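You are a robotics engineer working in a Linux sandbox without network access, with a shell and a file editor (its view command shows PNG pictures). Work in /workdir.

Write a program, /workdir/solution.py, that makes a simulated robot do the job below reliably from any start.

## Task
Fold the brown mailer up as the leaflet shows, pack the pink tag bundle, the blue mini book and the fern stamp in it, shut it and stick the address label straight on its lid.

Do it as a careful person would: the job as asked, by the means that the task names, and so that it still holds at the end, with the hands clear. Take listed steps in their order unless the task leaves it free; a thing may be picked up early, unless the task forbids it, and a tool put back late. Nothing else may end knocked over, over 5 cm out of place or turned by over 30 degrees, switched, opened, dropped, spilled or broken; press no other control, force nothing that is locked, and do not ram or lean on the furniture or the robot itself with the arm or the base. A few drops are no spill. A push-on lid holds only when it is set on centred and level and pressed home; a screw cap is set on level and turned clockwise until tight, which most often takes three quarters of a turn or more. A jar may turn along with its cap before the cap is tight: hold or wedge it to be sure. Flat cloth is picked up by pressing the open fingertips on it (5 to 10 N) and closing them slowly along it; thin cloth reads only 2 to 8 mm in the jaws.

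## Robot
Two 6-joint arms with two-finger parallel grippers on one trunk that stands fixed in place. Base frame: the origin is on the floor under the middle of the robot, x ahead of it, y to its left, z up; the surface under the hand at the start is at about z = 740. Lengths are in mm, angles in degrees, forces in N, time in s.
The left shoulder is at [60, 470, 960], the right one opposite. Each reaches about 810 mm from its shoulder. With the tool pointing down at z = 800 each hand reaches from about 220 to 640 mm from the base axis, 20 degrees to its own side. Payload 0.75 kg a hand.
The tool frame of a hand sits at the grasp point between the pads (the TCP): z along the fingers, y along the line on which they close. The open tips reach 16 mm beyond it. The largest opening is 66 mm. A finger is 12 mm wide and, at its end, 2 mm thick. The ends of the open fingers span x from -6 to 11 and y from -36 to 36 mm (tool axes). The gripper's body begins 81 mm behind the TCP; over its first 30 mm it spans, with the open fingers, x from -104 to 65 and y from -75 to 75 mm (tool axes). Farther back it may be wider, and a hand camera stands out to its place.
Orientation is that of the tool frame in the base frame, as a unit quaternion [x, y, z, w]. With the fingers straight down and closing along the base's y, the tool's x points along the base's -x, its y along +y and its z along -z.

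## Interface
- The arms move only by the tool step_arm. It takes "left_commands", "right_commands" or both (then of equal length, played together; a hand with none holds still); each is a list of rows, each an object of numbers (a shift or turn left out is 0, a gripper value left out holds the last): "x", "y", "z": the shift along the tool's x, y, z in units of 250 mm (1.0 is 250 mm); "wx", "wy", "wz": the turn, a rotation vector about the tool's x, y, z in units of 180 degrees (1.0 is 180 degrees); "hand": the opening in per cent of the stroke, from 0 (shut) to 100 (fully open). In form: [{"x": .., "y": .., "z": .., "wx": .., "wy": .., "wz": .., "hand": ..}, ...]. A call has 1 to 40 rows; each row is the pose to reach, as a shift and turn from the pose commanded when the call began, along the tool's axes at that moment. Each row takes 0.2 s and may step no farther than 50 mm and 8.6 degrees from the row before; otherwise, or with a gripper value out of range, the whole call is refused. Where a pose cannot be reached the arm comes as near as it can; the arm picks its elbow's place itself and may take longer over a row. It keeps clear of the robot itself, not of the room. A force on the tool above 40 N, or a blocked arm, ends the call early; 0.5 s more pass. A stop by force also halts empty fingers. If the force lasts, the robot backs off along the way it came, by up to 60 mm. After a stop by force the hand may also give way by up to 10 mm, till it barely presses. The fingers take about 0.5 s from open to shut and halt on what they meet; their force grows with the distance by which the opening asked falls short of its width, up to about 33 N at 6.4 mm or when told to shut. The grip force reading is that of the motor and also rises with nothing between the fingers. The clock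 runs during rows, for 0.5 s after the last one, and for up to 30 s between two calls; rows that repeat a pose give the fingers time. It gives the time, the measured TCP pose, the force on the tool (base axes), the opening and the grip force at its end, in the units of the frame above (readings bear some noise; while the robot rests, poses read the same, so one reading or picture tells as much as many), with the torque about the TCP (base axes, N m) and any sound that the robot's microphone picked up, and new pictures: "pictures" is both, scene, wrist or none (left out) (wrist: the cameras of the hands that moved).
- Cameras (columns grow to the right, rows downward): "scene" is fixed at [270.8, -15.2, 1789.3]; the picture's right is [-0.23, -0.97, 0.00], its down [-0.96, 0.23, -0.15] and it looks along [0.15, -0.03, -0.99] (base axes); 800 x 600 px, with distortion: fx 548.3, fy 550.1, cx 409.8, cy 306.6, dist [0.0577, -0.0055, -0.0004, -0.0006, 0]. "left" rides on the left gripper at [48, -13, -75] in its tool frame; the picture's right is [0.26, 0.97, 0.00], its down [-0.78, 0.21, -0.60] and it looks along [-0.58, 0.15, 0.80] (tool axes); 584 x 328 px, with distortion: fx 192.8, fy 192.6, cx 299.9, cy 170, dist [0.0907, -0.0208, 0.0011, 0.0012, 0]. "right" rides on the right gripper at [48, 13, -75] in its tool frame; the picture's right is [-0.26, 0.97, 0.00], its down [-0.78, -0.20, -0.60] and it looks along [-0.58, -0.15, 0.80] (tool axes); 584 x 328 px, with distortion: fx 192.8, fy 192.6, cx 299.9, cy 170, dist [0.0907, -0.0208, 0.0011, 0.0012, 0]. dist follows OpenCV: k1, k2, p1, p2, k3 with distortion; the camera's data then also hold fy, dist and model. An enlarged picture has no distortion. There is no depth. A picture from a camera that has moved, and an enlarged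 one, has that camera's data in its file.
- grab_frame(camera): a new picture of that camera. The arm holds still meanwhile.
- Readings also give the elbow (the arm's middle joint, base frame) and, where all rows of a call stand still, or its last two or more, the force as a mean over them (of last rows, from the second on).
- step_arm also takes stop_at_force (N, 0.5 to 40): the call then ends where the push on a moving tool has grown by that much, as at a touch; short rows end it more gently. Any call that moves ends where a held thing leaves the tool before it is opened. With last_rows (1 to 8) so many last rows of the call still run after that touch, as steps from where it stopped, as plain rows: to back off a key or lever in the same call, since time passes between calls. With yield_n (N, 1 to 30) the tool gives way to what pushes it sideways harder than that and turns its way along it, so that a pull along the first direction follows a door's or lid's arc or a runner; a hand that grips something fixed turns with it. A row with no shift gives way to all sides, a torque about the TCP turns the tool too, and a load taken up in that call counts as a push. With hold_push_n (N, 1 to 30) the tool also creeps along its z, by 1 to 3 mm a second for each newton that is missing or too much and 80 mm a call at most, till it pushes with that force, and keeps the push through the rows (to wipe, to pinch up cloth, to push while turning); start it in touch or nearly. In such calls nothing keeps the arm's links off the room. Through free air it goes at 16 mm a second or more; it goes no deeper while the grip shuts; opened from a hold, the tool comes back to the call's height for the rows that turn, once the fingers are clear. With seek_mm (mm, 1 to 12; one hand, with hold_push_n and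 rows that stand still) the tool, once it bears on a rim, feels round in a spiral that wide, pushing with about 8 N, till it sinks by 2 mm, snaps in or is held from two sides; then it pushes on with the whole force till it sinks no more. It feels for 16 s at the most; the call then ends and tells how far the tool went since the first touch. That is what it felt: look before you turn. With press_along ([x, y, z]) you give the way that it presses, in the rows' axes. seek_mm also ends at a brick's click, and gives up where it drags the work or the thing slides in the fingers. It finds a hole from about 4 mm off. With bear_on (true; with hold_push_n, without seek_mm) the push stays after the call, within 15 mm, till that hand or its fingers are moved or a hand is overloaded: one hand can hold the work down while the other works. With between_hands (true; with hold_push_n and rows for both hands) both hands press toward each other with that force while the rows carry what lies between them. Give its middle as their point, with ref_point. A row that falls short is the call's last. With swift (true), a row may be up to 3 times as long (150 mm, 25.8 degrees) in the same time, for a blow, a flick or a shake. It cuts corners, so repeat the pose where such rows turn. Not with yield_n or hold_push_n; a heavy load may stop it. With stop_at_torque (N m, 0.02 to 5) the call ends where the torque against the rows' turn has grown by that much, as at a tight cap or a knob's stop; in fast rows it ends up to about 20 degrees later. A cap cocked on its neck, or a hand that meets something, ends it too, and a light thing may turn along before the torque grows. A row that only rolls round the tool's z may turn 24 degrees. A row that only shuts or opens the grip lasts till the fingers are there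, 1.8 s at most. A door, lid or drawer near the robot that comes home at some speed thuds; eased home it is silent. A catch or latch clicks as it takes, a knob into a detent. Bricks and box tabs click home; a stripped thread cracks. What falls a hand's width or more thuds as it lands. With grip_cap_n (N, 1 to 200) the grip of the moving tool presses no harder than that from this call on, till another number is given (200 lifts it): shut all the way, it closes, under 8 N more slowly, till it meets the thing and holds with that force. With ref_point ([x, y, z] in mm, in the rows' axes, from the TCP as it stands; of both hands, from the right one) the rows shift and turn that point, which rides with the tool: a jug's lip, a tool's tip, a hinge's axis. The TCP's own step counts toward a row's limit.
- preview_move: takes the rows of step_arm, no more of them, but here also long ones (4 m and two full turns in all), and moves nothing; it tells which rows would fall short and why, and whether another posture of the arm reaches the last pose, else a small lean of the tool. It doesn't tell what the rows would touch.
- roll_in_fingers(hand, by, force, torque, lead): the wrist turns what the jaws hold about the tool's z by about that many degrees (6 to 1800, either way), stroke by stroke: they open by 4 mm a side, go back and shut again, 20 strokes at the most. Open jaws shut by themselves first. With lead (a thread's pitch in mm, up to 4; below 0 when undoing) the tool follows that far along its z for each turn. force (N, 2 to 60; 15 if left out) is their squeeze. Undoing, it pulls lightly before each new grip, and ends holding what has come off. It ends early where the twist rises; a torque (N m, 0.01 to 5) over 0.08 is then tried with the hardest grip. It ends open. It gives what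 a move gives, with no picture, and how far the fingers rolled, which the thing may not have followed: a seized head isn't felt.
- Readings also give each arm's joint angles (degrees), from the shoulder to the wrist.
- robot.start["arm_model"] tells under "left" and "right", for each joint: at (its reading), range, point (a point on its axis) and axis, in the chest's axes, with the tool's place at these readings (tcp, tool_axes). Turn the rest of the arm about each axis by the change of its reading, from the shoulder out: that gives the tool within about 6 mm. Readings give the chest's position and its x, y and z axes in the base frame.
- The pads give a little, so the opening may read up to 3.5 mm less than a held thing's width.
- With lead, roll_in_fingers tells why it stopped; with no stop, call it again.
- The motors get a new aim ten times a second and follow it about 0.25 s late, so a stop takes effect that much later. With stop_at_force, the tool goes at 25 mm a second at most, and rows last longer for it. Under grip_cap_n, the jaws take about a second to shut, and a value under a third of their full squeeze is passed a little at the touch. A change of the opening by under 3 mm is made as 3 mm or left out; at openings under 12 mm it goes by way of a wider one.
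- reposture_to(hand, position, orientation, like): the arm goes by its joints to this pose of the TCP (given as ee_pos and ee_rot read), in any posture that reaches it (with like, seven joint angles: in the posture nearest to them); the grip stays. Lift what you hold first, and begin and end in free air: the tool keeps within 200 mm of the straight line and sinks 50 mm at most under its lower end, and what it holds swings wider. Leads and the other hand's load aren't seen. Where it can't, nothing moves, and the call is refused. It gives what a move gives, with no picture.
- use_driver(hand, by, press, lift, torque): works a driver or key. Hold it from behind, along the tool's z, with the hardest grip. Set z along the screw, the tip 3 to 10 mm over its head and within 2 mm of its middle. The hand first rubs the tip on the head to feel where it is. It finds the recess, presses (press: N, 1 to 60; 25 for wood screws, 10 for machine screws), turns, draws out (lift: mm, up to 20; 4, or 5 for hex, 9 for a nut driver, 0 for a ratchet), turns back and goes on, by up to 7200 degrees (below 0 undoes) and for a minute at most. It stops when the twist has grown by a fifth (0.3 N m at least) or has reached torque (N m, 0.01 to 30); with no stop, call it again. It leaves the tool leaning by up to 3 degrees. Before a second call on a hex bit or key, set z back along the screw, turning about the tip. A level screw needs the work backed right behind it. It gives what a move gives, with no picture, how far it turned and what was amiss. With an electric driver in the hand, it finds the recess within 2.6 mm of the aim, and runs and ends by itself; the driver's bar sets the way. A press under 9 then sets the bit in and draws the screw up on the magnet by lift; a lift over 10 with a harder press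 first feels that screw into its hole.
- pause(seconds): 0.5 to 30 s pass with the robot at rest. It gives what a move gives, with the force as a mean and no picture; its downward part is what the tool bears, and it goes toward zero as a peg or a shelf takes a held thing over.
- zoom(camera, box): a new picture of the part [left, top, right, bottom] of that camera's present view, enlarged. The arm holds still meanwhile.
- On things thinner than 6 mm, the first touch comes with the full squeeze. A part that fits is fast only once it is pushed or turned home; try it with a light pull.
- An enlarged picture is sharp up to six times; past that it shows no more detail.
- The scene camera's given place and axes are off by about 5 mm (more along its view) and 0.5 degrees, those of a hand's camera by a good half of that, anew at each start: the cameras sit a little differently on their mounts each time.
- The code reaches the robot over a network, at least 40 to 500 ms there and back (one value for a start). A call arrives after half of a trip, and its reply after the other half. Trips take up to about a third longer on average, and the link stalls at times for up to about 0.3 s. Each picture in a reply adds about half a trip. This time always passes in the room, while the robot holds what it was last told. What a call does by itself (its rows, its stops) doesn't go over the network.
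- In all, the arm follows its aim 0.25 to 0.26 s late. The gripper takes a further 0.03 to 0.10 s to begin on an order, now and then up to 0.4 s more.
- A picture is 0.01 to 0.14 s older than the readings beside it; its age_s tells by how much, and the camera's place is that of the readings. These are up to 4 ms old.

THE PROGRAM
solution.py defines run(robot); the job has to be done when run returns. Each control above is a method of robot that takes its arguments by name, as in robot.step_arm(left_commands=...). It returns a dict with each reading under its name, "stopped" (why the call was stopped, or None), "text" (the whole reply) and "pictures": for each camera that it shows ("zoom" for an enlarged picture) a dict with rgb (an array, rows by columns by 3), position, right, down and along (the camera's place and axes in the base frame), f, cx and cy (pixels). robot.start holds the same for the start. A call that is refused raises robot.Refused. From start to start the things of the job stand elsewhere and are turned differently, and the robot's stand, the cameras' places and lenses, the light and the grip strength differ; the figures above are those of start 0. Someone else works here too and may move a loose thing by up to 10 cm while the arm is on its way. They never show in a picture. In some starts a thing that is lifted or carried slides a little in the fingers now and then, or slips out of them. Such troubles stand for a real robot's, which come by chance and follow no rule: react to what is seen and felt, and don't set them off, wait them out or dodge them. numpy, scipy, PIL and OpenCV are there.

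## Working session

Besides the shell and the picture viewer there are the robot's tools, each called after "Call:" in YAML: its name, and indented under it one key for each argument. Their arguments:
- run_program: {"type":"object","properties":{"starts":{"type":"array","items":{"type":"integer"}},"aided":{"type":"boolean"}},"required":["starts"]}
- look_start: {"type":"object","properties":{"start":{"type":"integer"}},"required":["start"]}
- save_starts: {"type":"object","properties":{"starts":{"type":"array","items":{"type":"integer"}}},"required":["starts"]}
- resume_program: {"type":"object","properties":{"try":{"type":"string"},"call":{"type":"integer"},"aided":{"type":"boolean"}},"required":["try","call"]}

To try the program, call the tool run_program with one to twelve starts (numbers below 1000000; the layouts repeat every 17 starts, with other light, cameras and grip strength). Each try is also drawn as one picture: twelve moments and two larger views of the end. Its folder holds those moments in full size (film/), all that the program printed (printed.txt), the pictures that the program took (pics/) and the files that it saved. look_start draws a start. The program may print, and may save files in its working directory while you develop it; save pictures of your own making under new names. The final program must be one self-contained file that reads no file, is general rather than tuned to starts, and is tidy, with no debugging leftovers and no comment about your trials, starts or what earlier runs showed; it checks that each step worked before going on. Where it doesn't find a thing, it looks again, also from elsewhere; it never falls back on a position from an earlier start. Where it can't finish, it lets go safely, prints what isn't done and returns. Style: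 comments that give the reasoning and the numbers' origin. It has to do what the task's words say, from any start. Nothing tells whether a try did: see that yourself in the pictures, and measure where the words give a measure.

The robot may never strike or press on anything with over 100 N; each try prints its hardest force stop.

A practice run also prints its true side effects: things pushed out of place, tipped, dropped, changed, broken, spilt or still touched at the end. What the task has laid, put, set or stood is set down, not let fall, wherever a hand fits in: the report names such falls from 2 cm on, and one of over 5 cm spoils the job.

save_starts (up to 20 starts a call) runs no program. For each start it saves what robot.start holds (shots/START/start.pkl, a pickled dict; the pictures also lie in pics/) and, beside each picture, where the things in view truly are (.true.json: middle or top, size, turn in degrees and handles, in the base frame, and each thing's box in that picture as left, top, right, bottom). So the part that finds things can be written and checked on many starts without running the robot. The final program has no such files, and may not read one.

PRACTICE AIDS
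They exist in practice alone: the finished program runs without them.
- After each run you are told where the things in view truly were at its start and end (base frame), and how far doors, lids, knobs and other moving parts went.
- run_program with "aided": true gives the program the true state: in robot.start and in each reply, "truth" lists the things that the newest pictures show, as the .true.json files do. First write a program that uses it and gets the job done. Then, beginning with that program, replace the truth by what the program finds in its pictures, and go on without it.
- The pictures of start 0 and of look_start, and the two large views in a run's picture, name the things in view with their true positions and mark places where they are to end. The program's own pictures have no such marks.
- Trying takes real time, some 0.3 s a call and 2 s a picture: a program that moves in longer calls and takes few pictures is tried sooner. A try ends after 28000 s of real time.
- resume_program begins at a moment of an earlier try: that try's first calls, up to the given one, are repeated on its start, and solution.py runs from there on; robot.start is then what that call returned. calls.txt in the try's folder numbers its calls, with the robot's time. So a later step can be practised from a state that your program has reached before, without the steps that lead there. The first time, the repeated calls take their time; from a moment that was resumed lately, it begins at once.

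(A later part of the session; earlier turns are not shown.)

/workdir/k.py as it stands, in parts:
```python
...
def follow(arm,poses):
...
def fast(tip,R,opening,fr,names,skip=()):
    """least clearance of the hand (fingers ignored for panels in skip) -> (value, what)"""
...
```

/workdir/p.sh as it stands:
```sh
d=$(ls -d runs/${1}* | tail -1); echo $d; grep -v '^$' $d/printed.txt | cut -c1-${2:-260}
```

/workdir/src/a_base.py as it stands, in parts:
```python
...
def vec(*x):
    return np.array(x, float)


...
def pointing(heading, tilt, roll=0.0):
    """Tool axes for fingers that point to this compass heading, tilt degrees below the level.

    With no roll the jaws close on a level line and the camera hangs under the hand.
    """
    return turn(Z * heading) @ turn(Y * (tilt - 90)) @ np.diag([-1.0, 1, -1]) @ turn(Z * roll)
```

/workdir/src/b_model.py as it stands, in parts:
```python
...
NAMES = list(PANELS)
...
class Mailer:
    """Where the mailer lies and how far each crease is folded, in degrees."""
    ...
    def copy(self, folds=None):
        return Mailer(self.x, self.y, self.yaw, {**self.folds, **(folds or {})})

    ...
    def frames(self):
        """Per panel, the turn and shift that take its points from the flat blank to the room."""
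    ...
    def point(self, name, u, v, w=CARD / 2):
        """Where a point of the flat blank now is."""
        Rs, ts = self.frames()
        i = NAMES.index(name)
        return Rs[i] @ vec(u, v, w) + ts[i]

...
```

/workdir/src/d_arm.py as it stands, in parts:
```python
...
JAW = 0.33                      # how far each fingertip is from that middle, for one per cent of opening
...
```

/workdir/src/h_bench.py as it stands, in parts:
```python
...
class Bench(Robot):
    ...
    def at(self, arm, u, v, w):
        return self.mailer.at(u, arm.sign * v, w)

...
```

```bash
cd /workdir; sed -n 83,220p lib1.py
```

```text
    def back(s,arm,other,lid=-30,top=159):
        bot=s.bot; n='wing '+'RL'[arm.sign>0]
        s.hook(arm,(200,145.2),(0,-1),63.5,(-90,68,-90),30,(200,20),None)
        s.hold(other,-15,45,s.aim(other,-90,66))
        def grip(wall,lid,wing,opening=0,r=38):
            Rs,ts=s.M.copy({'back':wall,'lid':lid,n:wing}).frames(); i=NAMES.index(n)
            R=Rs[i]@pointing(-90*arm.sign,0,-90*arm.sign)
            return Rs[i]@vec(200,arm.sign*(81.7+r),1.5+0.33*opening-1.5*(opening>0))+ts[i],R,opening
        R=s.aim(arm,-90,42,-90); s.enter(arm,R,100,[grip(0,0,40),grip(70,0,0),grip(top,lid,0)]); J=lambda u,v,w:jaw(s.at(arm,u,v,w),R)
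        bot.move({arm:[(J(200,160,70),),(J(200,155,8),)]}); bot.settle(arm)
        bot.move({arm:[(J(200,150,3.5),),(J(200,120,3.5),)]},step=5); s.rep('under',arm)
        bot.move({arm:[grip(0,0,38,100),grip(8,4,36,100),grip(16,8,30,100)]},step=8); s.rep('lifted',arm)
        bot.move({arm:[grip(16,8,30,o) for o in (80,60,40,25,12,0,0,0,0)]}); s.rep('gripped %.1f'%arm.width,arm)
        bot.move({arm:[grip(a,8-(a-16)/4,30-(a-16)*0.6) for a in range(20,77,8)]},step=12); s.rep('76',arm)
        s.unhold(other); s.hold(other,-30,205,s.aim(other,-90,72,-90),force=6)
        def push(a): return (1.5*(0.45*a+7)/73)*s.along(arm,-sind(a),0,cosd(a))-1.0*Z
        def G(a): k=(a-76)/(top-76); return grip(a,-7+(lid+7)*k,-6-4*k)
        bot.move({arm:[(*G(a),push(a)) for a in np.linspace(83,125,7)]},step=12); s.rep('125',arm)
        s.unhold(other); s.rep('free',arm)
        bot.move({arm:[(*G(a),push(a)) for a in np.linspace(130,top,5)]},step=12); s.rep('top',arm)
        bot.settle(arm); bot.link.pause(seconds=12); s.rep('dwell',arm); state(bot,'dwell',dict(back=top,lid=lid))
        bot.move({arm:[(*G(a),NONE) for a in np.linspace(top-10,104,5)]},step=12); s.rep('86',arm)
        p,R,_=G(104); bot.move({arm:[(p,R,100),(),()]}); s.leave(arm,p-60*R[:,2])
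        s.M.folds['back']=86; s.look('back up')
    def refront(s,arm,other,top=147):
        bot=s.bot
        s.hold(other,40,60,s.aim(other,-90,55,-90))
        R=s.aim(arm,0,80,-90)
        def P(a,r,off=0): return s.at(arm,-61.5-r*cosd(a)-off*sind(a),45,1.5+r*sind(a)-off*cosd(a))
        def Fo(a,r): return (1.5*(0.45*a+7)/r)*s.along(arm,sind(a),0,cosd(a))
        s.enter(arm,R,100,[(jaw(P(75,55,2.5),R),R)])
        bot.move({arm:[(jaw(P(75,55,2.5),R)+70*Z,),(jaw(P(75,55,2.5),R),)]})
        bot.move({arm:[(jaw(P(a,55,2.5),R),None,None,Fo(a,55)) for a in np.linspace(90,top,8)]},step=10)
        bot.settle(arm); bot.link.pause(seconds=12); s.rep('dwell',arm)
        bot.move({arm:[(jaw(P(a,55,2.5),R),None,None,NONE) for a in range(135,79,-11)]},step=10)
        s.leave(arm,jaw(P(80,55,2.5),R)+70*Z); s.unhold(other); s.M.folds['front']=86; s.look('front up')
    def ear_pose(s,arm,wall,a,lean,t,opening=0,h=42,r=43):
        n=wall+' ear '+'RL'[arm.sign>0]; e=1 if wall=='back' else -1; i=NAMES.index(n); sg=arm.sign
        Rs,ts=s.M.copy({n:a,wall:lean}).frames()
        z=vec(-e*sind(t),-sg*cosd(t),0); x=vec(-e*cosd(t),sg*sind(t),0)
        return Rs[i]@vec(e*(61.5+h),sg*(89.7+r),1.5)+ts[i],Rs[i]@np.column_stack([x,np.cross(z,x),z]),opening
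    def ear(s,arm,wall,dwell=12,keep=False):
        bot=s.bot; n=wall+' ear '+'RL'[arm.sign>0]; t,top,h=(53,144,45) if wall=='back' else (80,142,42); w0=s.M.folds[wall]
        a0=s.M.folds[n]+8; P=lambda a,o=0,w=None:s.ear_pose(arm,wall,a,w or w0+(85-w0)*np.clip((a-a0)/40,0,1),t,o,h)
        p,R,_=P(a0); s.enter(arm,R,55,[P(a) for a in (a0,100,top)])
        bot.move({arm:[(p-60*R[:,2]+60*Z,),(p-60*R[:,2],),(p-30*R[:,2],),(p,)]}); bot.settle(arm); s.rep('straddle',arm,arm.side)
        bot.move({arm:[P(a0,o) for o in (50,30,15,0,0,0)]}); s.rep('grip %.1f'%arm.width,arm,arm.side)
        bot.move({arm:[P(a) for a in np.linspace(a0+10,top,int((top-a0)/10))]},step=12); bot.settle(arm); s.rep(n,arm,arm.side)
        bot.link.pause(seconds=dwell); state(bot,'dwell',{**s.M.folds,n:top})
        bot.move({arm:[P(a) for a in np.linspace(top-10,90,6)]+[P(90,0,90)]},step=12); bot.settle(arm); bot.link.pause(seconds=5); s.rep('stood',arm,arm.side)
        s.M.folds[n]=88; s.M.folds[wall]=87
        if keep: bot.move({arm:[(None,None,None,-6*Z),()]})
        else: s.drop(arm)
        s.look(n)
    def drop(s,arm):
        p,R=arm.pose(arm.aim); s.bot.move({arm:[(p,R,40,NONE),(),()]}); s.leave(arm,p-60*R[:,2],p-60*R[:,2]+60*Z)
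    def back_ear(s,arm,top=125):
        bot=s.bot; n='back ear '+'RL'[arm.sign>0]; a0=s.M.folds[n]
        def P(a,off=4,back=0):
            hd,t,h=[np.interp(a,[0,60,90,140],v) for v in ([-105,-85,-80,-76],[38,38,37,35],[32,32,31,25])]
            R=s.aim(arm,hd,t); return s.M.copy({n:a}).point(n,61.5+h,arm.sign*(89.7+48),-off)-back*R[:,2],R
        def F(a): return 0.57*(0.45*a+7)/48*unit(P(a+1)[0]-P(a)[0])
        p,R=P(a0,16); s.enter(arm,R,0,[P(a) for a in (a0,60,top)])
        bot.move({arm:[(P(a0,16,70)[0]+40*Z,),P(a0,16,40),(p,)]}); bot.settle(arm); s.rep('behind',arm,arm.side)
        for part in ((0,30,45,60),(75,90,105,top)):
            bot.move({arm:[(*P(a),None,F(a)) for a in part]},step=8); s.rep('%d'%part[-1],arm,arm.side)
        bot.move({arm:[(*P(a),None,NONE) for a in np.linspace(top,50,6)]+[P(50,8,40)]},step=12)
        s.leave(arm); s.M.folds[n]=60; s.look(n)
    def strip(s,arm,other,hook=True):
        bot=s.bot; k='RL'[arm.sign>0]; spot=(0,62); ho=(-90,84,180)
        def J(v,w,t): R=s.aim(arm,-90,t,-90); return jaw(s.at(arm,-33,v,w),R),R
        d=s.along(arm,0,-1,0)
        s.enter(arm,J(255,4,55)[1],100,[J(255,4,55),J(110,100,60)])
        bot.move({arm:[J(258,70,55),J(252,9,55) if hook else J(235,25,55)]}); bot.settle(arm)
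        def G(outer,top,inner,opening=0,r=38):
            Rs,ts=s.M.copy({'outer '+k:outer,'top '+k:top,'inner '+k:inner}).frames(); i=NAMES.index('inner '+k)
            return Rs[i]@vec(-33,arm.sign*(173.1+r),1.5+0.33*opening-1.5*(opening>0))+ts[i],Rs[i]@pointing(-90*arm.sign,0,-90*arm.sign),opening
        bot.move({arm:[J(*p) for p in [(248,4,55),(228,5,55)]*hook+[(212,18,55)]]+[G(2,8,45,100)]},step=8); s.rep('under',arm,arm.side)
        bot.move({arm:[G(2,8,45,o) for o in (80,60,40,25,12,0,0,0,0)]}); s.rep('gripped %.1f'%arm.width,arm,arm.side)
        for part in ([(15,8,40),(30,8,33),(45,8,26)],[(60,8,19),(75,8,12),(91,8,5)]):
            bot.move({arm:[G(*f) for f in part]},step=10); s.rep('raised',arm,arm.side)
        bot.link.pause(seconds=6)
        bot.move({arm:[G(*f) for f in [(75,8,10),(55,8,15)]]},step=12)
        p,R,_=G(55,8,15); bot.move({arm:[(p,R,50),(),()]}); bot.move({arm:[(p-55*R[:,2],),(s.at(arm,-33,250,130),)]}); s.look('curled'); s.ck('raised')
        s.roll(arm,other)
    def D(s,arm,v,w,tilt,o,finger=1):
        R=s.aim(arm,-90,tilt,90); y=R[:,1]*np.sign(R[:,1]@s.along(arm,0,-1,0))
        return s.at(arm,-10,v,w)+finger*y*o*.33,R,o
    def path2b(s,arm):
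        D=lambda *a:s.D(arm,*a); U=lambda v,w,t,o=100:D(v,w,t,o,-1)
        return [U(200,170,85,60),U(200,70,82,60),U(165,70,80,60),U(125,88,76,80),U(100,98,72),U(82,100,68),U(65,98,65),U(42,88,62),D(96,45,64,100),D(96,30,72,92)]
    def roll(s,arm,other):
        bot=s.bot; k='RL'[arm.sign>0]; D=lambda *a:s.D(arm,*a); P=s.path2b(arm)
        s.leave(arm); s.enter(arm,P[0][1],60,P); bot.move({arm:P[:2]}); bot.move({arm:P[2:]},step=8); s.rep('2b',arm,arm.side)
        s.unhold(other); s.look(); s.ck('rolled'+k)
        bot.clicks=0
        for attempt in range(4):
            bot.move({arm:[D(96,29,82,67),D(96,22,89,50)]},step=6); bot.settle(arm); s.rep('2c %.1f'%arm.width,arm,arm.side)
            bot.move({arm:[D(90,20,89-5*(attempt>0),0),(),(),(),(),()]},step=6,grip_cap_n=15 if attempt<2 else 30); s.rep('pinch %.1f'%arm.width,arm,arm.side)
            if arm.width<10.2 and not bot.clicks:
                p,R,_=D(90,20,89,0)
                for dz,f in ((0,8),(2,14),(4,20)):
                    bot.move({arm:[(p-dz*Z,R,0,-f*Z),(),()]},step=3,grip_cap_n=10); s.rep('down %.1f'%arm.width,arm,arm.side)
                    if bot.clicks: break
            if bot.clicks: break
            bot.move({arm:[(None,None,None,NONE),D(96,30,80,80),(),()]}); s.look('open')
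        else: raise Failed('tabs')
        s.M.folds.update({'outer '+k:90,'top '+k:80,'inner '+k:100})
    def carry(s,arm,goal):
        bot=s.bot; p,R=arm.pose(); p0,R0=s.M.local(p),s.M.R.T@R
        bot.move({arm:[(p,R,0,-2*Z),(),()]},grip_cap_n=20)
        bot.move({arm:[(goal.at(*p0),goal.R@R0,0,-2*Z),(),()]},step=8); s.rep('carried',arm)
        s.M=goal.copy(s.M.folds)
    def unpinch(s,arm):
        bot=s.bot; p,R=arm.pose(); bot.move({arm:[(p,R,0,NONE),()]}); bot.move({arm:[(p,R,45),(),()]},grip_cap_n=200); s.leave(arm,p+90*Z)
    def shift(s,arm,goal):
        bot=s.bot; P=[s.D(arm,90,w,89,o,0) for w,o in ((150,45),(45,45),(45,0))]
        s.enter(arm,P[0][1],45,P); bot.move({arm:P[:2]}); bot.settle(arm); bot.move({arm:[P[2],(),(),()]},grip_cap_n=20)
        s.carry(arm,goal); s.unpinch(arm); s.look()
    def pack(s,arm,t,level):
        bot=s.bot; c=s.mine(t['centre']); size=t['size']; long=t['yaw']+s.OFF[2]+(90 if size[1]>size[0] else 0); width=min(size[:2])
        def H(knob): return pointing(knob+180,82,180)
        put=H(s.M.yaw+180); top=CARD+level
        way=[(s.M.at(4,200,190),put),(s.M.at(4,0,130),put),(s.M.at(4,0,top+5),put)]
        g=vec(c[0],c[1],TABLE+5); best=None
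        for knob in (long,long+180):
            for q in arm.postures(g+150*Z,H(knob)):
                r=min(arm.room(q,[(g,H(knob)),(g+150*Z,H(knob))]+way),25)-abs(q[3])/20
                if best is None or r>best[0]: best=r,q,H(knob)
        r,q,R=best; print('room',r,q); bot.repose(arm,q)
        bot.move({arm:[(g+150*Z,R,100),(g+30*Z,)]}); bot.settle(arm); bot.move({arm:[(g,)]},step=8); bot.settle(arm); s.rep('at item',arm,arm.side)
        bot.move({arm:[(g,R,0),(),(),(),()]},grip_cap_n=8); s.rep('gripped %.1f'%arm.width,arm,arm.side)
        bot.move({arm:[(g+150*Z,)]+way[:2]},step=20); bot.settle(arm); s.rep('over %.1f'%arm.width,arm,arm.side)
        bot.move({arm:[(way[2][0]+8*Z,)]},step=12); bot.settle(arm); bot.move({arm:[way[2],(None,None,None,-2*Z),()]},step=4); s.rep('down',arm,arm.side)
        bot.move({arm:[(None,None,min(100,(width+10)/.66),NONE),(),()]},grip_cap_n=200); bot.move({arm:way[1::-1]})
        u=thing(bot.link.grab_frame(camera='scene'),t['name']); print('  packed',u and (s.M.local(s.mine(u['centre'])),u['yaw'],u['tilt']))
    def flap(s,arm,top=112,dwell=1):
        bot=s.bot; i=NAMES.index('flap'); l0=s.M.folds['lid']; sg=arm.sign
```

```bash
cd /workdir; grep -n "hook(" old/*.py | cut -c1-170 | tail -12; sh p.sh 025 200 | tail -22; sh p.sh 026 200 | head -24; grep -E "raise_back|press:92" runs/049_start4/trace.txt | tail -32 | head -24| cut -c1-150
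```

```text
old/e11.py:43:        hook(bot,L,M,(200,145.2),(0,-1),63.5,M.R@pointing(-90,80,90),45)
old/e22.py:5:        s.hook(L,(-10,243.4),(0,-1),73,(-90,68,-90),48,(-12,62),(-90,84,180)); s.ck('hooked')
old/e24.py:6:        s.hook(Rr,(-10,243.4),(0,-1),73,(-90,68,-90),48,(-12,50),(-90,86,180)); s.ck('hookedR')
old/e8.py:10:        def hook(u,piv,rad,top):
old/e8.py:15:        bot.swing(L,F(95,152,50),R); hook(95,89.7,56.8,30)
old/e8.py:29:        hook(0,173.1,70.3,30)
old/e9.py:22:        def hook(u,piv,rad,top):
old/e9.py:27:        bot.swing(L,F(95,152,80),R); hook(95,89.7,56.8,30)
old/exp_lib.py:9:def hook(bot,arm,M,edge,inward,rad,R,top=45):
old/lib1.py:50:    def hook(s,arm,edge,d,rad,orient,top,spot,hold_orient,push=4.5,then=None):
old/lib1.py:71:        s.hook(arm,(-134,28),(1,0),72.5,(0,83,-90),48,(38,22),(-90,55,-90))
old/lib1.py:85:        s.hook(arm,(200,145.2),(0,-1),63.5,(-90,68,-90),30,(200,20),None)
  hook [-0.3  0.4 -1.7] [-0.1 -0.1 -1.2] [ 1.1 -0.3  2. ] [-1.7  3.3  0.3]
214 hooked  wingL=32 @302,-13,742 y-1 t0
220 look front=86 frontearL=-13 frontearR=-13 @303,-12 y-1 ? []
234 under  tip [202. 101.  27.] err [ 2.   3.  -0.8] F [-7.  5.  4.] front=87 frontearR=-13 wingL=16 @303,-12,741 y-1 t0
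236 lifted  tip [171. 100.  87.] err [-1.3  1.  -3.3] F [ 8. -2. -5.] back=14 front=87 frontearR=-13 lid=8 wingL=32 @303,-12,741 y-1 t0
238 gripped 1.8  tip [184. 116.  63.] err [ 0.3  1.4 -2.7] F [-4.  2.  3.] back=14 front=87 frontearR=-13 lid=9 wingL=31 @304,-12,741 y-2 t0
240 76  tip [112. 124. 127.] err [ 5.7  4.5 -5.2] F [-2.  2.  1.] back=70 front=87 frontearR=-13 wingL=-2 @304,-12,742 y-2 t0
242 free  back=60 lid=7 wingL=-3 @289,-12,746 y-3 t3
248 held  tip [ -25. -205.    2.] err [ 0.  -0.3  0.2] F [-2. -0. 20.] frontearR=-13 innerR=3 lid=7 outerR=-5 topR=2 wingL=-3 @288,-11,747 y-2 t0
250 146  tip [-40. 125.  95.] err [0.1 6.5 7.6] F [-5. 22. 18.] backearL=-6 backearR=-6 frontearL=-13 frontearR=-13 wingL=-6 @292,-13,741 y-3 t0
251   holder  tip [ -24. -208.    2.] err [ 1.  -2.7 -0.1] F [-3. -7. 26.] backearL=-6 backearR=-6 frontearL=-13 frontearR=-13 wingL=-6 @292,-13,741 y-3 t0
NOTE 254 stops so far: 1, the hardest at 40 N
NOTE 254 stopped in row 1 (left hand): the force on the tool passed its limit at 40 N (the readings are from after the stop); the commanded pose is now the measured one
FAILED on.py", line 833, in back
    bot.settle(arm); bot.link.pause(seconds=12); s.rep('dwell',arm); state(bot,'dwell',dict(back=top,lid=lid))
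    ~~~~~~~~~~^^^^^
  File "solution.py", line 464, in settle
    self.move(paths)
    ~~~~~~~~~^^^^^^^
  File "solution.py", line 438, in move
    raise Failed(self.reply['stopped'])
<run_path>.Failed: stopped in row 1 (left hand): the force on the tool passed its limit at 40 N (the readings are from after the stop); the commanded pose is now the measured one
runs/026_start16
191 dwell  tip [17. 46. 39.] err [ 1.7  0.7 -0.7] F [-1.  4.  7.] front=146 frontearL=-26 frontearR=-26 @304,-18,741 y-2 t0
197 front up front=87 frontearL=-12 frontearR=-12 @304,-18 y-2 ? []
CHECKPOINT F call 197
  hook [ 1.5  2.1 -1.5] [ 1.8  1.1 -0.4] [-17.5 -21.5   0.8] [-1.9  2.6 -0.3]
213 hooked  wingL=4 @302,-12,742 y-1 t0
219 look front=87 frontearL=-12 frontearR=-12 @302,-12 y-1 ? []
  hook [-4.6  3.3 -1.9] [-4.   3.1 -0.9] [-7.1 -7.4 -2.3] [-4.8  8.2 -0.7]
235 hooked  wingL=42 @297,-3,742 y0 t0
241 look front=87 frontearL=-12 frontearR=-12 @297,-3 y0 ? []
256 under  tip [202. 100.  28.] err [1.8 2.2 0.4] F [-6.  4.  3.] front=86 frontearR=-12 wingL=18 @297,-2,741 y0 t0
258 lifted  tip [175. 101.  87.] err [ 1.9  2.  -3.6] F [ 5. -3. -6.] back=14 front=86 frontearR=-12 lid=7 wingL=34 @297,-2,741 y0 t0
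260 gripped 1.8  tip [187. 117.  64.] err [ 3.1  2.1 -1.5] F [-4.  3.  3.] back=14 front=86 frontearR=-12 lid=10 wingL=31 @298,-3,741 y-1 t0
262 76  tip [114. 125. 129.] err [ 7.8  5.8 -3.2] F [-2.  2.  2.] back=69 front=86 frontearR=-12 lid=2 wingL=-2 @298,-2,741 y-1 t0
271 125  tip [ 19. 127. 135.] err [12.8  7.7  9.1] F [ 3. 12.  7.] frontearL=-12 frontearR=-12 wingL=-5 @283,-2,741 y-1 t0
273 free  tip [  8. 118. 132.] err [ 2.3 -0.8  6.8] F [4. 2. 3.] back=108 frontearL=-12 wingL=-5 @278,-10,741 y-2 t0
275 top  tip [-40. 117.  99.] err [-3.5 -2.2  6.3] F [-2.  3. 14.] back=138 backearL=-3 front=86 frontearL=-12 lid=-6 wingL=-2 @278,-16,741 y-5 t0
280 dwell  tip [-38. 119.  94.] err [-1.5 -0.6  0.9] F [-3. -2. 14.] back=141 backearL=-10 front=86 frontearL=-12 lid=-8 wingL=2 @280,-15,742 y-8 t0
283 dwell front=86 back=141 lid=-8 frontearL=-12 backearL=-10 wingL=2 @280,-15 y-8 ? []
285 86  tip [ 91. 123. 137.] err [13.4  2.9 -1.4] F [-2. -1.  8.] lid=2 outerL=2 topL=6 wingL=10 @297,-16,762 y-6 t8
290 back up front=85 back=80 lid=-2 frontearL=-12 wingL=9 frontearR=-9 @299,-13 y-5 ? []
CHECKPOINT back call 290
303 behind  tip [ 84. 138.  30.] err [-0.1  0.4 -0.1] F [ 4. -3. -4.] frontearR=-9 wingL=9 @299,-13,742 y-5 t0
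305 60  tip [ 31. 119.  40.] err [1.8 0.8 0.4] F [ 5. -1.  0.] backearL=52 frontearR=-9 wingL=9 @299,-13,743 y-5 t1
300 raise_back:1125 l tip [201. 132.  33.] miss [ 1.3 -1.2  0. ] F [-6.  3.  4.] w 65.9
303 raise_back:1127 l tip [203. 103.  25.] miss [ 3.1  4.9 -2.6] F [-8.  4.  2.] w 66.1
304 raise_back:1128 l tip [173. 102.  86.] miss [ 0.5  3.3 -4.7] F [ 8. -3. -6.] w 66.1
305 raise_back:1129 l tip [185. 116.  63.] miss [ 0.9  1.7 -2.1] F [-6.  2.  2.] w 2.0
306 raise_back:1139 l tip [113. 124. 129.] miss [ 6.5  4.1 -2.9] F [-3.  1.  1.] w 2.0
309 press:920 r tip [ -31. -206.   10.] miss [-1.5 -1.5 -1.1] F [2. 1. 3.] w 0.0
312 press:922 r tip [ -28. -203.    3.] miss [2.  1.6 1. ] F [-1. -0.  7.] w 0.0
313 raise_back:1147 l tip [ 18. 125. 137.] miss [ 9.5  5.9 11. ] F [2. 9. 9.] w 2.0
315 raise_back:1149 l tip [-46. 116.  92.] miss [-3.3 -3.2  9.3] F [-0.  4. 13.] w 3.8
319 raise_back:1152 l tip [ 46. 118. 138.] miss [-3.6 -1.4  0.2] F [-5. -0.  4.] w 2.0
331 press:920 l tip [  0. 136.  83.] miss [ 0.   1.1 68.8] F [2. 1. 3.] w 0.0 | r tip [  -0. -137.   85.] miss [-0.4 -1.7 70.7] F [ 2. -1.  1.] w 0.0
334 press:922 l tip [ -3. 137.  69.] miss [-2.9  2.2 64.3] F [-1.  1.  2.] w 0.0 | r tip [  -1. -139.   73.] miss [-1.2 -3.8 68.1] F [-1.  0.  1.] w 0
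347 press:920 l tip [ -0. 135.  13.] miss [-0.4 -0.1 -0.6] F [-3.  4.  3.] w 0.0 | r tip [   1. -134.   15.] miss [1.1 1.2 1. ] F [-2. -2.  4.] w 0.0
349 press:922 l tip [ -1. 134.   5.] miss [-0.7 -1.   0.3] F [-5.  7. 12.] w 0.0 | r tip [   2. -135.    5.] miss [1.7 0.3 0.2] F [-4. -4. 10.] w 0.0
360 press:920 r tip [ -12. -118.   10.] miss [-2.4  0.4 -1.1] F [1. 1. 2.] w 0.0
364 press:922 r tip [ -11. -118.    2.] miss [-0.7  0.2 -0.4] F [ 0. -0. 11.] w 0.0
413 press:920 l tip [-11. 117.  12.] miss [-1.1 -1.1  1. ] F [ 0. -2.  2.] w 0.0
417 press:922 l tip [ -9. 118.   2.] miss [ 1.5  0.1 -0.1] F [-3.  5. 16.] w 0.0
467 press:920 l tip [ -0. 136.  14.] miss [-0.3  0.9  0.5] F [-3.  3.  3.] w 0.0 | r tip [  -1. -136.   14.] miss [-1.  -1.2  0.4] F [-2. -2.  3.] w 0
471 press:922 l tip [  1. 132.   6.] miss [ 0.7 -2.8  0.6] F [-5.  3.  9.] w 0.0 | r tip [   1. -134.    5.] miss [ 1.1  1.2 -0.2] F [-3. -4.  9.] w 0
482 press:920 r tip [-16. -49.  11.] miss [-3.7  1.  -0.8] F [ 1. -1.  3.] w 0.0
484 press:922 r tip [-10. -49.   2.] miss [ 1.7  0.7 -0.4] F [-2. -1.  7.] w 0.0
506 press:920 r tip [-13. -50.  11.] miss [-1.3 -0.1 -0.4] F [-1.  1.  2.] w 0.0
510 press:922 r tip [-12. -48.   2.] miss [-0.3  2.  -0.7] F [-1. -3.  8.] w 0.0
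```

```bash
cd /workdir; cat mock.py; cat x1.py; nproc
```

```text
"""kinematic stand-in: python3 mock.py start  (runs solution.py; checks row limits, reach; renders a crude picture)"""
import sys,pickle,json,copy,numpy as np,cv2
G={'__name__':'__main__'}; exec(compile(open('solution.py').read(),'solution.py','exec'),G); globals().update({k:v for k,v in G.items() if k[0]!='_'})
class Refused(Exception): pass
G['STIFFNESS']*=1e6; G['MOCKED']=True
def hand_pts(w):
    P=[]
    for z in (-81,-111): P+=[(x,y,z) for x in(-22,22) for y in(-75,-37,0,37,75)]+[(x,y,z) for x in(-104,-60,65) for y in(-28,28)]
    P+=[(x,y,-200) for x in(-35,35) for y in(-35,35)]
    for sg in(1,-1): P+=[(x,sg*(w/2+y),z) for x,y,z in((-17,25,-46),(36,25,-46),(-10,14,-15),(22,14,-15))]
    return np.array(P,float)
WARN={}
def warn(k,v,n):
    if k not in WARN or n>WARN[k]+3: print('MOCK call',n,G['caller'](),k,v)
    WARN[k]=n
class Mock:
    Refused=Refused
    def __init__(s,k):
        s.start=pickle.load(open(f'shots/{k}/start.pkl','rb')); T=json.load(open(f'shots/{k}/pics/000_scene.true.json'))
        if isinstance(T,dict): T=[v for v in T.values() if isinstance(v,list)][0]
        for c in('left','right'): T+=json.load(open(f'shots/{k}/pics/000_{c}.true.json'))['things']
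        s.start['truth']=s.truth=T; s.things={t['name']:t for t in T}; s.t=0; s.n=0; s.n0=0
        s.arms={h:Arm(h,s.start) for h in('left','right')}; s.mount={}
        for h,a in s.arms.items():
            a.w=66; p=s.start['pictures'][h]; tcp,R=a.tool
            s.mount[h]=(R.T@(p['position']-tcp),R.T@np.column_stack([p['right'],p['down'],p['along']])); a.aim=a.q
    def adopt(s,bot,more):
        for a in bot.arms:
            b=s.arms[a.side]; b.q=a.q.copy(); b.told=a.told; b.aim=b.solve(a.told[0]+a.told[1]@TIP,a.told[1],a.q)
        s.n0=bot.link.n
        if 'M' in more: s.M=more['M']
    def pic(s,c):
        p=dict(s.start['pictures'][c])
        if c!='scene':
            a=s.arms[c]; tcp,R=a.chain(a.q)[2:]; p['position']=tcp+R@s.mount[c][0]; p['right'],p['down'],p['along']=(R@s.mount[c][1]).T
        return p
    def reply(s,cams=()):
        r={'t':round(s.t,1),'stopped':None,'text':'t: 0','pictures':{c:s.pic(c) for c in cams},'truth':s.truth}; s.n+=1
        for h,a in s.arms.items():
            p,R=a.chain(a.q)[2:]
            r.update({h+'_ee_pos':p,h+'_ee_rot':Rot.from_matrix(R).as_quat(),h+'_joint angles':np.insert(a.q,2,0),h+'_gripper_width':a.w,h+'_contact_force':[0,0,0],h+'_grasp_force':0,h+'_mean force':[0,0,0]})
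        return r
    def land(s,a,p,R,like):
        q=a.solve(p+R@TIP,R,like)
        if q is None or a.margin(q)<-3: raise Refused('unreachable %s %s'%(a.side,p))
        if np.abs(q-a.aim).max()>25 and like is a.aim: print('MOCK: joint jump',a.side,(q-a.aim).round())
        P=p+hand_pts(a.w)@R.T; n=s.n+s.n0+1
        if abs(q[4])<9: warn(a.side+' singular',q.round(),n)
        if a.margin(q)<4: warn(a.side+' limit',q.round(),n)
        m=(P[:,0]<190)&(P[:,2]<840)
        if m.any(): warn(a.side+' platform',P[m][0].round(),n)
        if P[:-16,2].min()<762: warn(a.side+' low',P[P[:,2].argmin()].round(),n)
        a.P=P
        lab=s.things.get('address label')
        if lab:
            L=Thing(lab['centre'],wrap(lab['yaw']+90,180),LABEL_SIZE); F=Thing(L.at(38,0),L.yaw,FEEDER_SIZE); Q=np.vstack([P,p+R@TIP]); Q=Q[Q[:,2]<820]
            if len(Q) and F.gap(Q)<5: warn(a.side+' feeder',round(F.gap(Q)),n)
        for nm in ITEMS:
            t=s.things.get(nm); Q=np.vstack([P]+[p+R@(TIP+sg*a.w/2*Y) for sg in(1,-1)]); Q=Q[Q[:,2]<762]
            if t and len(Q) and s.floor(a)<20 and Thing(t['centre'],t['yaw'],t['size']).gap(Q)<8: warn(a.side+' '+nm,round(Thing(t['centre'],t['yaw'],t['size']).gap(Q)),n)
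        for o in s.arms.values():
            if o is not a and hasattr(o,'P') and np.linalg.norm(P[:,None]-o.P,axis=2).min()<13: warn('hands near',np.linalg.norm(P[:,None]-o.P,axis=2).min().round(),n)
        d=q-a.aim; a.way=np.where(abs(d)>1e-3,np.sign(d),a.way); a.aim=q; a.told=(p,R); sag,band=a.lag(q); a.q=np.clip(a.q,q+sag-band,q+sag+band)
    def floor(s,a):
        f=sys._getframe()
        while f:
            n=f.f_code.co_name
            if n=='pack': return f.f_locals['thing'].size[1]
            if n in('fold_wing','roll_strip'): return 9
            f=f.f_back
        return 2.2
    def step_arm(s,pictures=None,**k):
        for h,a in s.arms.items():
            rows=k.get(h+'_commands')
            if not rows: continue
            assert 1<=len(rows)<=40; p0,R0=a.told
            for r in rows:
                p=p0+R0@vec(r['x'],r['y'],r['z'])*250; R=R0@turn(vec(r['wx'],r['wy'],r['wz'])*180)
                if np.linalg.norm(p-a.told[0])>50 or np.linalg.norm(turn_of(R@a.told[1].T))>8.6: raise Refused('row too long %s %s'%(p-a.told[0],turn_of(R@a.told[1].T)))
                s.land(a,p,R,a.aim); a.w=max(r['hand']*.66,s.floor(a))
            n=len(rows)
        s.t+=0.2*n+0.7
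        if k.get('grip_cap_n')==30: return {**s.reply(),'text':'heard: click, click'}
        return s.reply([h for h in s.arms if k.get(h+'_commands')]*(pictures in('wrist','both'))+['scene']*(pictures in('scene','both')))
    def reposture_to(s,hand,position,orientation,like):
        s.land(s.arms[hand],vec(*position),Rot.from_quat(orientation).as_matrix(),np.array(like)[JOINTS]); s.t+=2.5; return s.reply()
    def pause(s,seconds): s.t+=seconds; return s.reply()
    def preview_move(s,**k): return {'text':'ok'}
    def grab_frame(s,camera): s.n+=1; return {'text':'','pictures':{camera:s.pic(camera)},'truth':s.truth}
    def zoom(s,camera,box): s.n+=1; return {'text':'','pictures':{'zoom':s.pic(camera)},'truth':s.truth}
if __name__=='__main__':
    for k in sys.argv[1:]:
        m=Mock(int(k)); G['MOCK']=m; import os; os.makedirs('/tmp/mock',exist_ok=True); os.chdir('/tmp/mock'); G['run'](m); os.chdir('/workdir'); print('start',k,'t',round(m.t),'calls',m.n)
real_swing=Robot.swing
def swing(s,arm,tip,R,later=()):
    rating,q=arm.posture_for([(tip,R),*later])
    if rating<3:
        print('rating',round(rating,1),arm.side,caller(),short(s.mailer) if s.mailer else '')
        if rating<0:
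          for q in arm.postures(tip,R):
            print('  from',q.round())
            for k in range(len(later)):
                r=arm.room(q,later[:k+1]); qq=q
                for p in later[:k+1]:
                    for part in (.25,.5,.75,1):
                        a,Ra=arm.pose(qq); qq2=arm.solve(a+(p[0]-a)*part,turn(turn_of(p[1]@Ra.T)*part)@Ra,qq)
                        if qq2 is None: break
                        qq=qq2
                print('    ',k,round(r),qq.round())
    return real_swing(s,arm,tip,R,later)
Robot.swing=swing
real_best=Bench.best_place
def best(s,*a,**k):
    m=real_best(s,*a,**k); print('place',a[:3],m.x,m.y); return m
Bench.best_place=best
real_plan=Robot.plan
def plan(s,*a):
    try: return real_plan(s,*a)
    except Failed as e: print(e); raise
Robot.plan=plan
2
```

```bash
cd /workdir; cat k.py; grep -E "raise_front" runs/049_start4/trace.txt | cut -c1-150;  grep -E "raise_front" runs/049_start11/trace.txt | cut -c1-150; grep -A4 "raise_front:1089" runs/049_start0/trace.txt | head; cat > /tmp/a.py <<'E'
exec(open('k.py').read())
E
python3 - <<'E'
import pickle,numpy as np
s=pickle.load(open('/workdir/shots/11/start.pkl','rb'));print(s['arm_model']['left']['range'])
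E
```

```text
exec(open('t5.py').read().split("if __name__")[0])
np.set_printoptions(precision=0,suppress=True,linewidth=200)
st=pickle.load(open('shots/16/start.pkl','rb')); L,Rr=Arm('left',st),Arm('right',st)
def hand_cloud(w):
    P={}
    g=lambda *r:np.stack(np.meshgrid(*[np.linspace(a,b,max(2,int((b-a)/9)+1)) for a,b in r]),-1).reshape(-1,3)
    P['rail']=g((-22,22),(-75,75),(-111,-81)); P['knob']=np.vstack([g((-104,-50),(-25,25),(-111,-81)),g((-50,0),(-12,12),(-111,-81))])
    P['cam']=g((22,65),(-35,35),(-111,-70)); P['base']=g((-35,35),(-38,38),(-230,-111))
    F=[]
    for sg in(1,-1):
        for d in range(24,98,6):
            e=min(d,62); F+=[(x,sg*(w/2+y),16-d) for x in np.linspace(-4-.21*e,8+.4*e,4) for y in(.087*d,min(23,2+.47*e))]
    P['finger']=np.array(F); return P
EDT={}
for i,n in enumerate(NAMES): EDT[n]=cv2.distanceTransform((FLAT!=i).astype(np.uint8),cv2.DIST_L2,5)/2
def clear(tip,R,opening,M,skip=(),lim=10):
    out={}; Rs,ts=M.frames()
    for part,P in hand_cloud(opening*.66).items():
        W=tip+(P-TIP)@R.T
        for i,n in enumerate(NAMES):
            if part=='finger' and n in skip: continue
            l=(W-ts[i])@Rs[i]; d=np.hypot(EDT[n][flat_cell(l[:,0],l[:,1])],np.maximum(0,abs(l[:,2]-1.5)-1.5)).min()
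            if d<lim: out[part+'>'+n]=round(d)
        d=np.hypot(np.maximum(0,W[:,0]-185),np.maximum(0,W[:,2]-833)).min()
        if d<15: out[part+'>platform']=round(d)
    return out
def follow(arm,poses):
    res=[]
    for q in arm.postures(*poses[0][:2]):
        qs=[q]
        for p in poses[1:]:
            q=arm.solve(p[0],p[1],q)
            if q is None: break
            qs.append(q)
        else:
            qs=np.array(qs); res.append('margin %.0f j5 %.0f..%.0f j4 %.0f..%.0f j6 %.0f..%.0f elbow %.0f'%(min(map(arm.margin,qs)),qs[:,4].min(),qs[:,4].max(),qs[:,3].min(),qs[:,3].max(),qs[:,5].min(),qs[:,5].max(),qs[:,2].min()))
    return res
_HC={}
def fast(tip,R,opening,fr,names,skip=()):
    """least clearance of the hand (fingers ignored for panels in skip) -> (value, what)"""
    if opening not in _HC:
        H=hand_cloud(opening*.66); _HC[opening]=(np.vstack(list(H.values()))-TIP,np.concatenate([[k]*len(v) for k,v in H.items()]))
    P,lab=_HC[opening]; W=tip+P@R.T; best=(99,'')
    for n in names:
        i=NAMES.index(n); l=(W-fr[1][i])@fr[0][i]; d=np.hypot(EDT[n][flat_cell(l[:,0],l[:,1])],np.maximum(0,abs(l[:,2]-1.5)-1.5))
        if n in skip: d=np.where(lab=='finger',d*4,d)
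        j=d.argmin(); best=min(best,(d[j],lab[j]+'>'+n))
    d=np.hypot(np.maximum(0,W[:,0]-185),np.maximum(0,W[:,2]-833))-12; best=min(best,(d.min(),'platform'))
    d=W[:,2]-743; best=min(best,(d.min(),'table'))
    return best
216 raise_front:1091 l tip [-107.   44.    9.] miss [-1.1 -0.8 -1.3] F [ 1. -1.  1.] w 65.7
217 raise_front:1092 l tip [-40.  41.  59.] miss [-6.7 -3.9  0.4] F [-9.  7.  1.] w 66.1
218 raise_front:1093 l tip [14. 42. 44.] miss [-0.9 -3.   3.6] F [-6.  5.  5.] w 65.9
222 raise_front:1096 l tip [-51.  44.  56.] miss [-0.5 -1.1 -0.1] F [ 5. -7. -3.] w 65.7
143 raise_front:1091 l tip [-107.   46.   13.] miss [-1.9  0.6  0.3] F [ 2. -0.  3.] w 65.8
144 raise_front:1092 l tip [-38.  41.  58.] miss [-5.5 -3.6 -0.3] F [-8.  5.  1.] w 66.1
145 raise_front:1093 l tip [15. 42. 44.] miss [-0.6 -2.7  3.8] F [-7.  5.  8.] w 66.1
150 raise_front:1096 l tip [-48.  45.  54.] miss [ 2.3  0.3 -1.9] F [ 5. -6. -2.] w 65.8
[[-175.0, 175.0], [-104.0, 70.0], [0.0, 0.0], [2.0, 178.0], [-175.0, 175.0], [-105.0, 126.0], [-175.0, 175.0]]
```

```bash
cd /workdir; sed -n '/^218 raise_front/,/^222/p' runs/049_start4/trace.txt | cut -c1-150;  sed -n '/^145 raise_front/,/^150/p' runs/049_start11/trace.txt | cut -c1-150; sh p.sh 026 200 >/dev/null; cat t5.py | head -20; sed -n '/^483/,+3p' runs/049_start11/trace.txt; grep -n "refront" old/*.py | head
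```

```text
218 raise_front:1093 l tip [14. 42. 44.] miss [-0.9 -3.   3.6] F [-6.  5.  5.] w 65.9
219 settle:559 l tip [16. 42. 43.] miss [ 0.5 -3.1  2.9] F [-7.  4.  6.] w 65.9
220 settle:559 l tip [15. 42. 42.] miss [ 0.3 -3.4  1.9] F [-2. -2.  4.] w 66.1
222 raise_front:1096 l tip [-51.  44.  56.] miss [-0.5 -1.1 -0.1] F [ 5. -7. -3.] w 65.7
145 raise_front:1093 l tip [15. 42. 44.] miss [-0.6 -2.7  3.8] F [-7.  5.  8.] w 66.1
146 settle:559 l tip [16. 42. 42.] miss [ 1.  -3.   1.8] F [-2. -2.  9.] w 66.1
147 settle:559 l tip [17. 43. 41.] miss [ 1.8 -2.4  1. ] F [-7.  3.  8.] w 66.1
148 settle:559 l tip [16. 42. 41.] miss [ 1.1 -2.8  1. ] F [-7.  3.  6.] w 66.1
150 raise_front:1096 l tip [-48.  45.  54.] miss [ 2.3  0.3 -1.9] F [ 5. -6. -2.] w 65.8
import glob,pickle,json,sys,time
exec(''.join(open(f).read() for f in sorted(glob.glob('src/*.py'))))
from util import grid
def layout(k):
    T=json.load(open(f'shots/{k}/pics/000_scene.true.json'))
    if isinstance(T,dict): T=[v for v in T.values() if isinstance(v,list)][0]
    for c in('left','right'):
        U=json.load(open(f'shots/{k}/pics/000_{c}.true.json'))
        if isinstance(U,dict): U=[v for v in U.values() if isinstance(v,list)][0]
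        T+=U
    return {t['name']:t for t in T}
if __name__=='__main__':
  ims=[]
  for k in range(17):
    T=layout(k); im=np.full((330,480,3),255,np.uint8); P=lambda p:np.int32([[(480-q[1])/2,(780-q[0])/2] for q in p])
    m=T['brown mailer']; M=Mailer(*m['centre'][:2],m['yaw']+90)
    for n,p in PANELS.items(): cv2.polylines(im,[P([M.at(u,v,0) for u,v in p[3]])],True,(60,100,150))
    for n,c in (('pink tag bundle',(200,0,255)),('blue mini book',(255,0,0)),('fern stamp',(0,130,0)),('address label',(0,0,0))):
        if n not in T: print(k,'no',n); continue
        t=T[n]; R=turn(Z*t['yaw']); sz=t['size']; c0=vec(*t['centre'])
483 roll_strip:1257 l tip [-11. 220.  67.] miss [-1.2  0.8 -0.2] F [ 1. -1.  2.] w 39.7
483 roll_strip:1258 l tip [-11. 220.  67.] miss [-1.2  0.8 -0.2] F [ 1. -1.  2.] w 39.7
484 let_go:865 l tip [-14. 222.  66.] miss [-2.3  1.4 -1.4] F [ 2. -1.  0.] w 39.7
485 ungrip:846 l tip [-14. 222.  66.] miss [-2.6  1.8 -1.5] F [ 1. -1.  2.] w 59.7
old/lib1.py:107:    def refront(s,arm,other,top=147):
```

```bash
cd /workdir; cat > /tmp/a.py <<'E'
exec(open('k.py').read())
class B: pass
def ast(M,arm,v,w,tilt,opening,finger=1,hd=-90):
    R=M.R@pointing(arm.sign*hd,tilt,arm.sign*90); inward=R[:,1]*np.sign(R[:,1]@(M.R@vec(0,-arm.sign,0)))
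    return M.at(-10,arm.sign*v,w)+finger*JAW*opening*inward,R
for arm in (L,Rr):
 for y in (-70,-20,30,66):
  for yaw in (0,6):
    M=Mailer(320,y*arm.sign,yaw*arm.sign)
    P=[ast(M,arm,*p,-1) for p in ((200, 170, 85, 60), (200, 70, 82, 60), (165, 70, 80, 60),(125, 88, 76, 80), (100, 98, 72, 100), (82, 100, 68, 100),(65, 98, 65, 100), (42, 88, 62, 100))]+[ast(M,arm,96,45,64,100),ast(M,arm,96,30,72,92),ast(M,arm,90,20,89,0)]
    print(arm.side,y,yaw,follow(arm,P))
 break
# press on the back wall
print()
for arm in (L,Rr):
 for x,y in ((322,-60),(322,55),(290,0)):
  for roll in (0,90,-90,180):
    M=Mailer(x,y,0,{'front':88}); P=[]; worst=(99,'')
    for a in (74,85,100,115,130,150):
        hd,t=np.interp(a,(75,110,150),(-130,-122,-105)),np.interp(a,(75,110,150),(32,42,60))
        R=M.R@pointing(arm.sign*hd,t,arm.sign*roll); m=M.copy({'back':a,'lid':np.interp(a,(75,90,150),(-3,0,3))})
        p=m.point('back',61.5+60,arm.sign*62,-3); P.append((p,R))
        c=fast(p,R,0,m.frames(),NAMES,('back',)); worst=min(worst,(round(c[0]),c[1],a))
    print(arm.side,x,y,roll,worst,follow(arm,P))
 break
E
python3 /tmp/a.py
```

```text
left -70 0 ['margin 25 j5 32..63 j4 1..30 j6 -146..-119 elbow 76']
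left -70 6 ['margin 26 j5 28..61 j4 0..26 j6 -136..-112 elbow 77']
left -20 0 ['margin 18 j5 30..61 j4 1..36 j6 -157..-122 elbow 90']
left -20 6 ['margin 28 j5 25..59 j4 0..33 j6 -147..-115 elbow 91']
left 30 0 ['margin 7 j5 28..59 j4 1..42 j6 -168..-126 elbow 102']
left 30 6 ['margin 16 j5 24..58 j4 1..41 j6 -159..-119 elbow 103']
left 66 0 ['margin -0 j5 27..59 j4 1..46 j6 -175..-129 elbow 109']
left 66 6 ['margin 6 j5 23..58 j4 1..46 j6 -169..-122 elbow 110']

left 322 -60 0 (0, 'finger>lid', 85) ['margin 7 j5 40..81 j4 39..59 j6 -114..-83 elbow 52', 'margin 7 j5 -80..-40 j4 -141..-121 j6 66..97 elbow 52']
left 322 -60 90 (0, 'finger>lid', 85) ['margin -12 j5 39..80 j4 40..59 j6 155..187 elbow 53', 'margin 7 j5 -80..-39 j4 -140..-121 j6 -25..7 elbow 53']
left 322 -60 -90 (0, 'cam>wing L', 100) ['margin 6 j5 40..81 j4 39..59 j6 -24..7 elbow 50', 'margin -12 j5 -81..-40 j4 -141..-121 j6 156..187 elbow 50']
left 322 -60 180 (0, 'cam>wing L', 85) ['margin 6 j5 40..81 j4 40..59 j6 65..96 elbow 52', 'margin 6 j5 -81..-40 j4 -140..-121 j6 -115..-84 elbow 52']
left 322 55 0 (0, 'finger>lid', 85) ['margin 18 j5 37..81 j4 49..56 j6 -130..-104 elbow 76', 'margin 18 j5 -81..-37 j4 -131..-124 j6 50..76 elbow 76']
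left 322 55 90 (0, 'finger>lid', 85) ['margin 10 j5 37..81 j4 49..56 j6 140..165 elbow 77', 'margin 18 j5 -81..-37 j4 -131..-124 j6 -40..-15 elbow 77']
left 322 55 -90 (0, 'cam>wing L', 100) ['margin 18 j5 37..81 j4 49..56 j6 -40..-15 elbow 76', 'margin 10 j5 -81..-37 j4 -131..-124 j6 140..165 elbow 76']
left 322 55 180 (0, 'cam>wing L', 85) ['margin 18 j5 37..81 j4 49..56 j6 50..75 elbow 76', 'margin 18 j5 -81..-37 j4 -131..-124 j6 -130..-105 elbow 76']
left 290 0 0 (0, 'finger>lid', 85) ['margin 19 j5 34..76 j4 48..60 j6 -127..-95 elbow 77', 'margin 19 j5 -76..-34 j4 -132..-120 j6 53..85 elbow 77']
left 290 0 90 (0, 'finger>lid', 85) ['margin 1 j5 34..76 j4 49..60 j6 142..174 elbow 78', 'margin 19 j5 -76..-34 j4 -131..-120 j6 -38..-6 elbow 78']
left 290 0 -90 (0, 'cam>wing L', 100) ['margin 18 j5 34..76 j4 48..60 j6 -37..-5 elbow 76', 'margin 0 j5 -76..-34 j4 -132..-120 j6 143..175 elbow 76']
left 290 0 180 (0, 'cam>wing L', 85) ['margin 18 j5 34..76 j4 49..60 j6 53..84 elbow 77', 'margin 18 j5 -76..-34 j4 -131..-120 j6 -127..-96 elbow 77']
```

```bash
cd /workdir; cat > /tmp/a.py <<'E'
exec(open('k.py').read())
import itertools
arm=L
for a in (72,85,100,125,150):
    res=[]
    for hd,t,roll,r,v in itertools.product((-150,-140,-130,-115,-100),(15,25,35,50,65),(0,90,-90),(45,55),(60,78)):
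        M=Mailer(322,-30,0,{'front':88}); R=M.R@pointing(hd,t,roll); m=M.copy({'back':a,'lid':np.interp(a,(75,90,150),(-3,0,3))})
        p=m.point('back',61.5+r,v,-3); c=fast(p,R,0,m.frames(),NAMES,('back',))
        w=np.linalg.norm(p-216*R[:,2]-arm.points[1])
        if w<575: res.append((round(c[0]),c[1],hd,t,roll,r,v,round(w)))
    res.sort(reverse=True); print(a); [print('  ',x) for x in res[:7]]
E
python3 /tmp/a.py
```

```text
72
   (2, 'table', -130, 15, 90, 55, 78, 557)
   (2, 'table', -130, 15, -90, 55, 78, 557)
   (1, 'rail>wing L', -130, 15, 90, 55, 60, 566)
   (1, 'knob>wing L', -130, 15, 0, 55, 78, 557)
   (0, 'rail>wing L', -100, 65, 0, 55, 78, 491)
   (0, 'rail>wing L', -100, 50, 90, 55, 78, 466)
   (0, 'rail>wing L', -100, 50, 0, 55, 78, 466)
85
   (7, 'finger>wing L', -140, 25, 90, 55, 78, 571)
   (7, 'finger>wing L', -140, 25, 0, 55, 78, 571)
   (6, 'table', -130, 15, 90, 55, 78, 546)
   (6, 'finger>lid', -130, 15, 90, 55, 60, 555)
   (6, 'finger>back ear L', -140, 25, 90, 45, 78, 572)
   (6, 'finger>back ear L', -140, 25, 0, 45, 78, 572)
   (5, 'finger>wing L', -140, 25, -90, 55, 78, 571)
100
   (14, 'finger>lid', -140, 25, 90, 45, 60, 571)
   (14, 'finger>back ear L', -140, 25, 0, 45, 60, 571)
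   (13, 'finger>wing L', -140, 25, 90, 55, 78, 559)
   (13, 'finger>back ear L', -140, 15, 0, 55, 78, 569)
   (12, 'finger>lid', -140, 25, 90, 55, 60, 569)
   (12, 'finger>back ear L', -140, 25, 90, 45, 78, 562)
   (11, 'finger>lid', -130, 25, 90, 45, 60, 538)
125
   (21, 'finger>back ear L', -150, 35, 90, 55, 60, 572)
   (19, 'finger>back ear L', -150, 35, 90, 55, 78, 561)
   (19, 'finger>back ear L', -150, 35, 90, 45, 78, 567)
   (19, 'finger>back ear L', -150, 35, 0, 55, 60, 572)
   (18, 'finger>wing L', -150, 50, 90, 55, 78, 545)
   (18, 'finger>lid', -150, 50, 90, 55, 60, 557)
   (18, 'finger>lid', -150, 50, 90, 45, 60, 562)
150
   (25, 'finger>lid', -150, 65, 90, 45, 60, 538)
   (24, 'finger>back ear L', -150, 65, 0, 45, 60, 538)
   (23, 'finger>lid', -140, 65, 90, 55, 60, 517)
   (23, 'finger>lid', -150, 65, 90, 55, 60, 532)
   (23, 'finger>lid', -150, 65, 0, 55, 60, 532)
   (23, 'finger>lid', -150, 65, -90, 45, 60, 538)
   (23, 'finger>back ear L', -140, 65, 90, 45, 60, 522)
```

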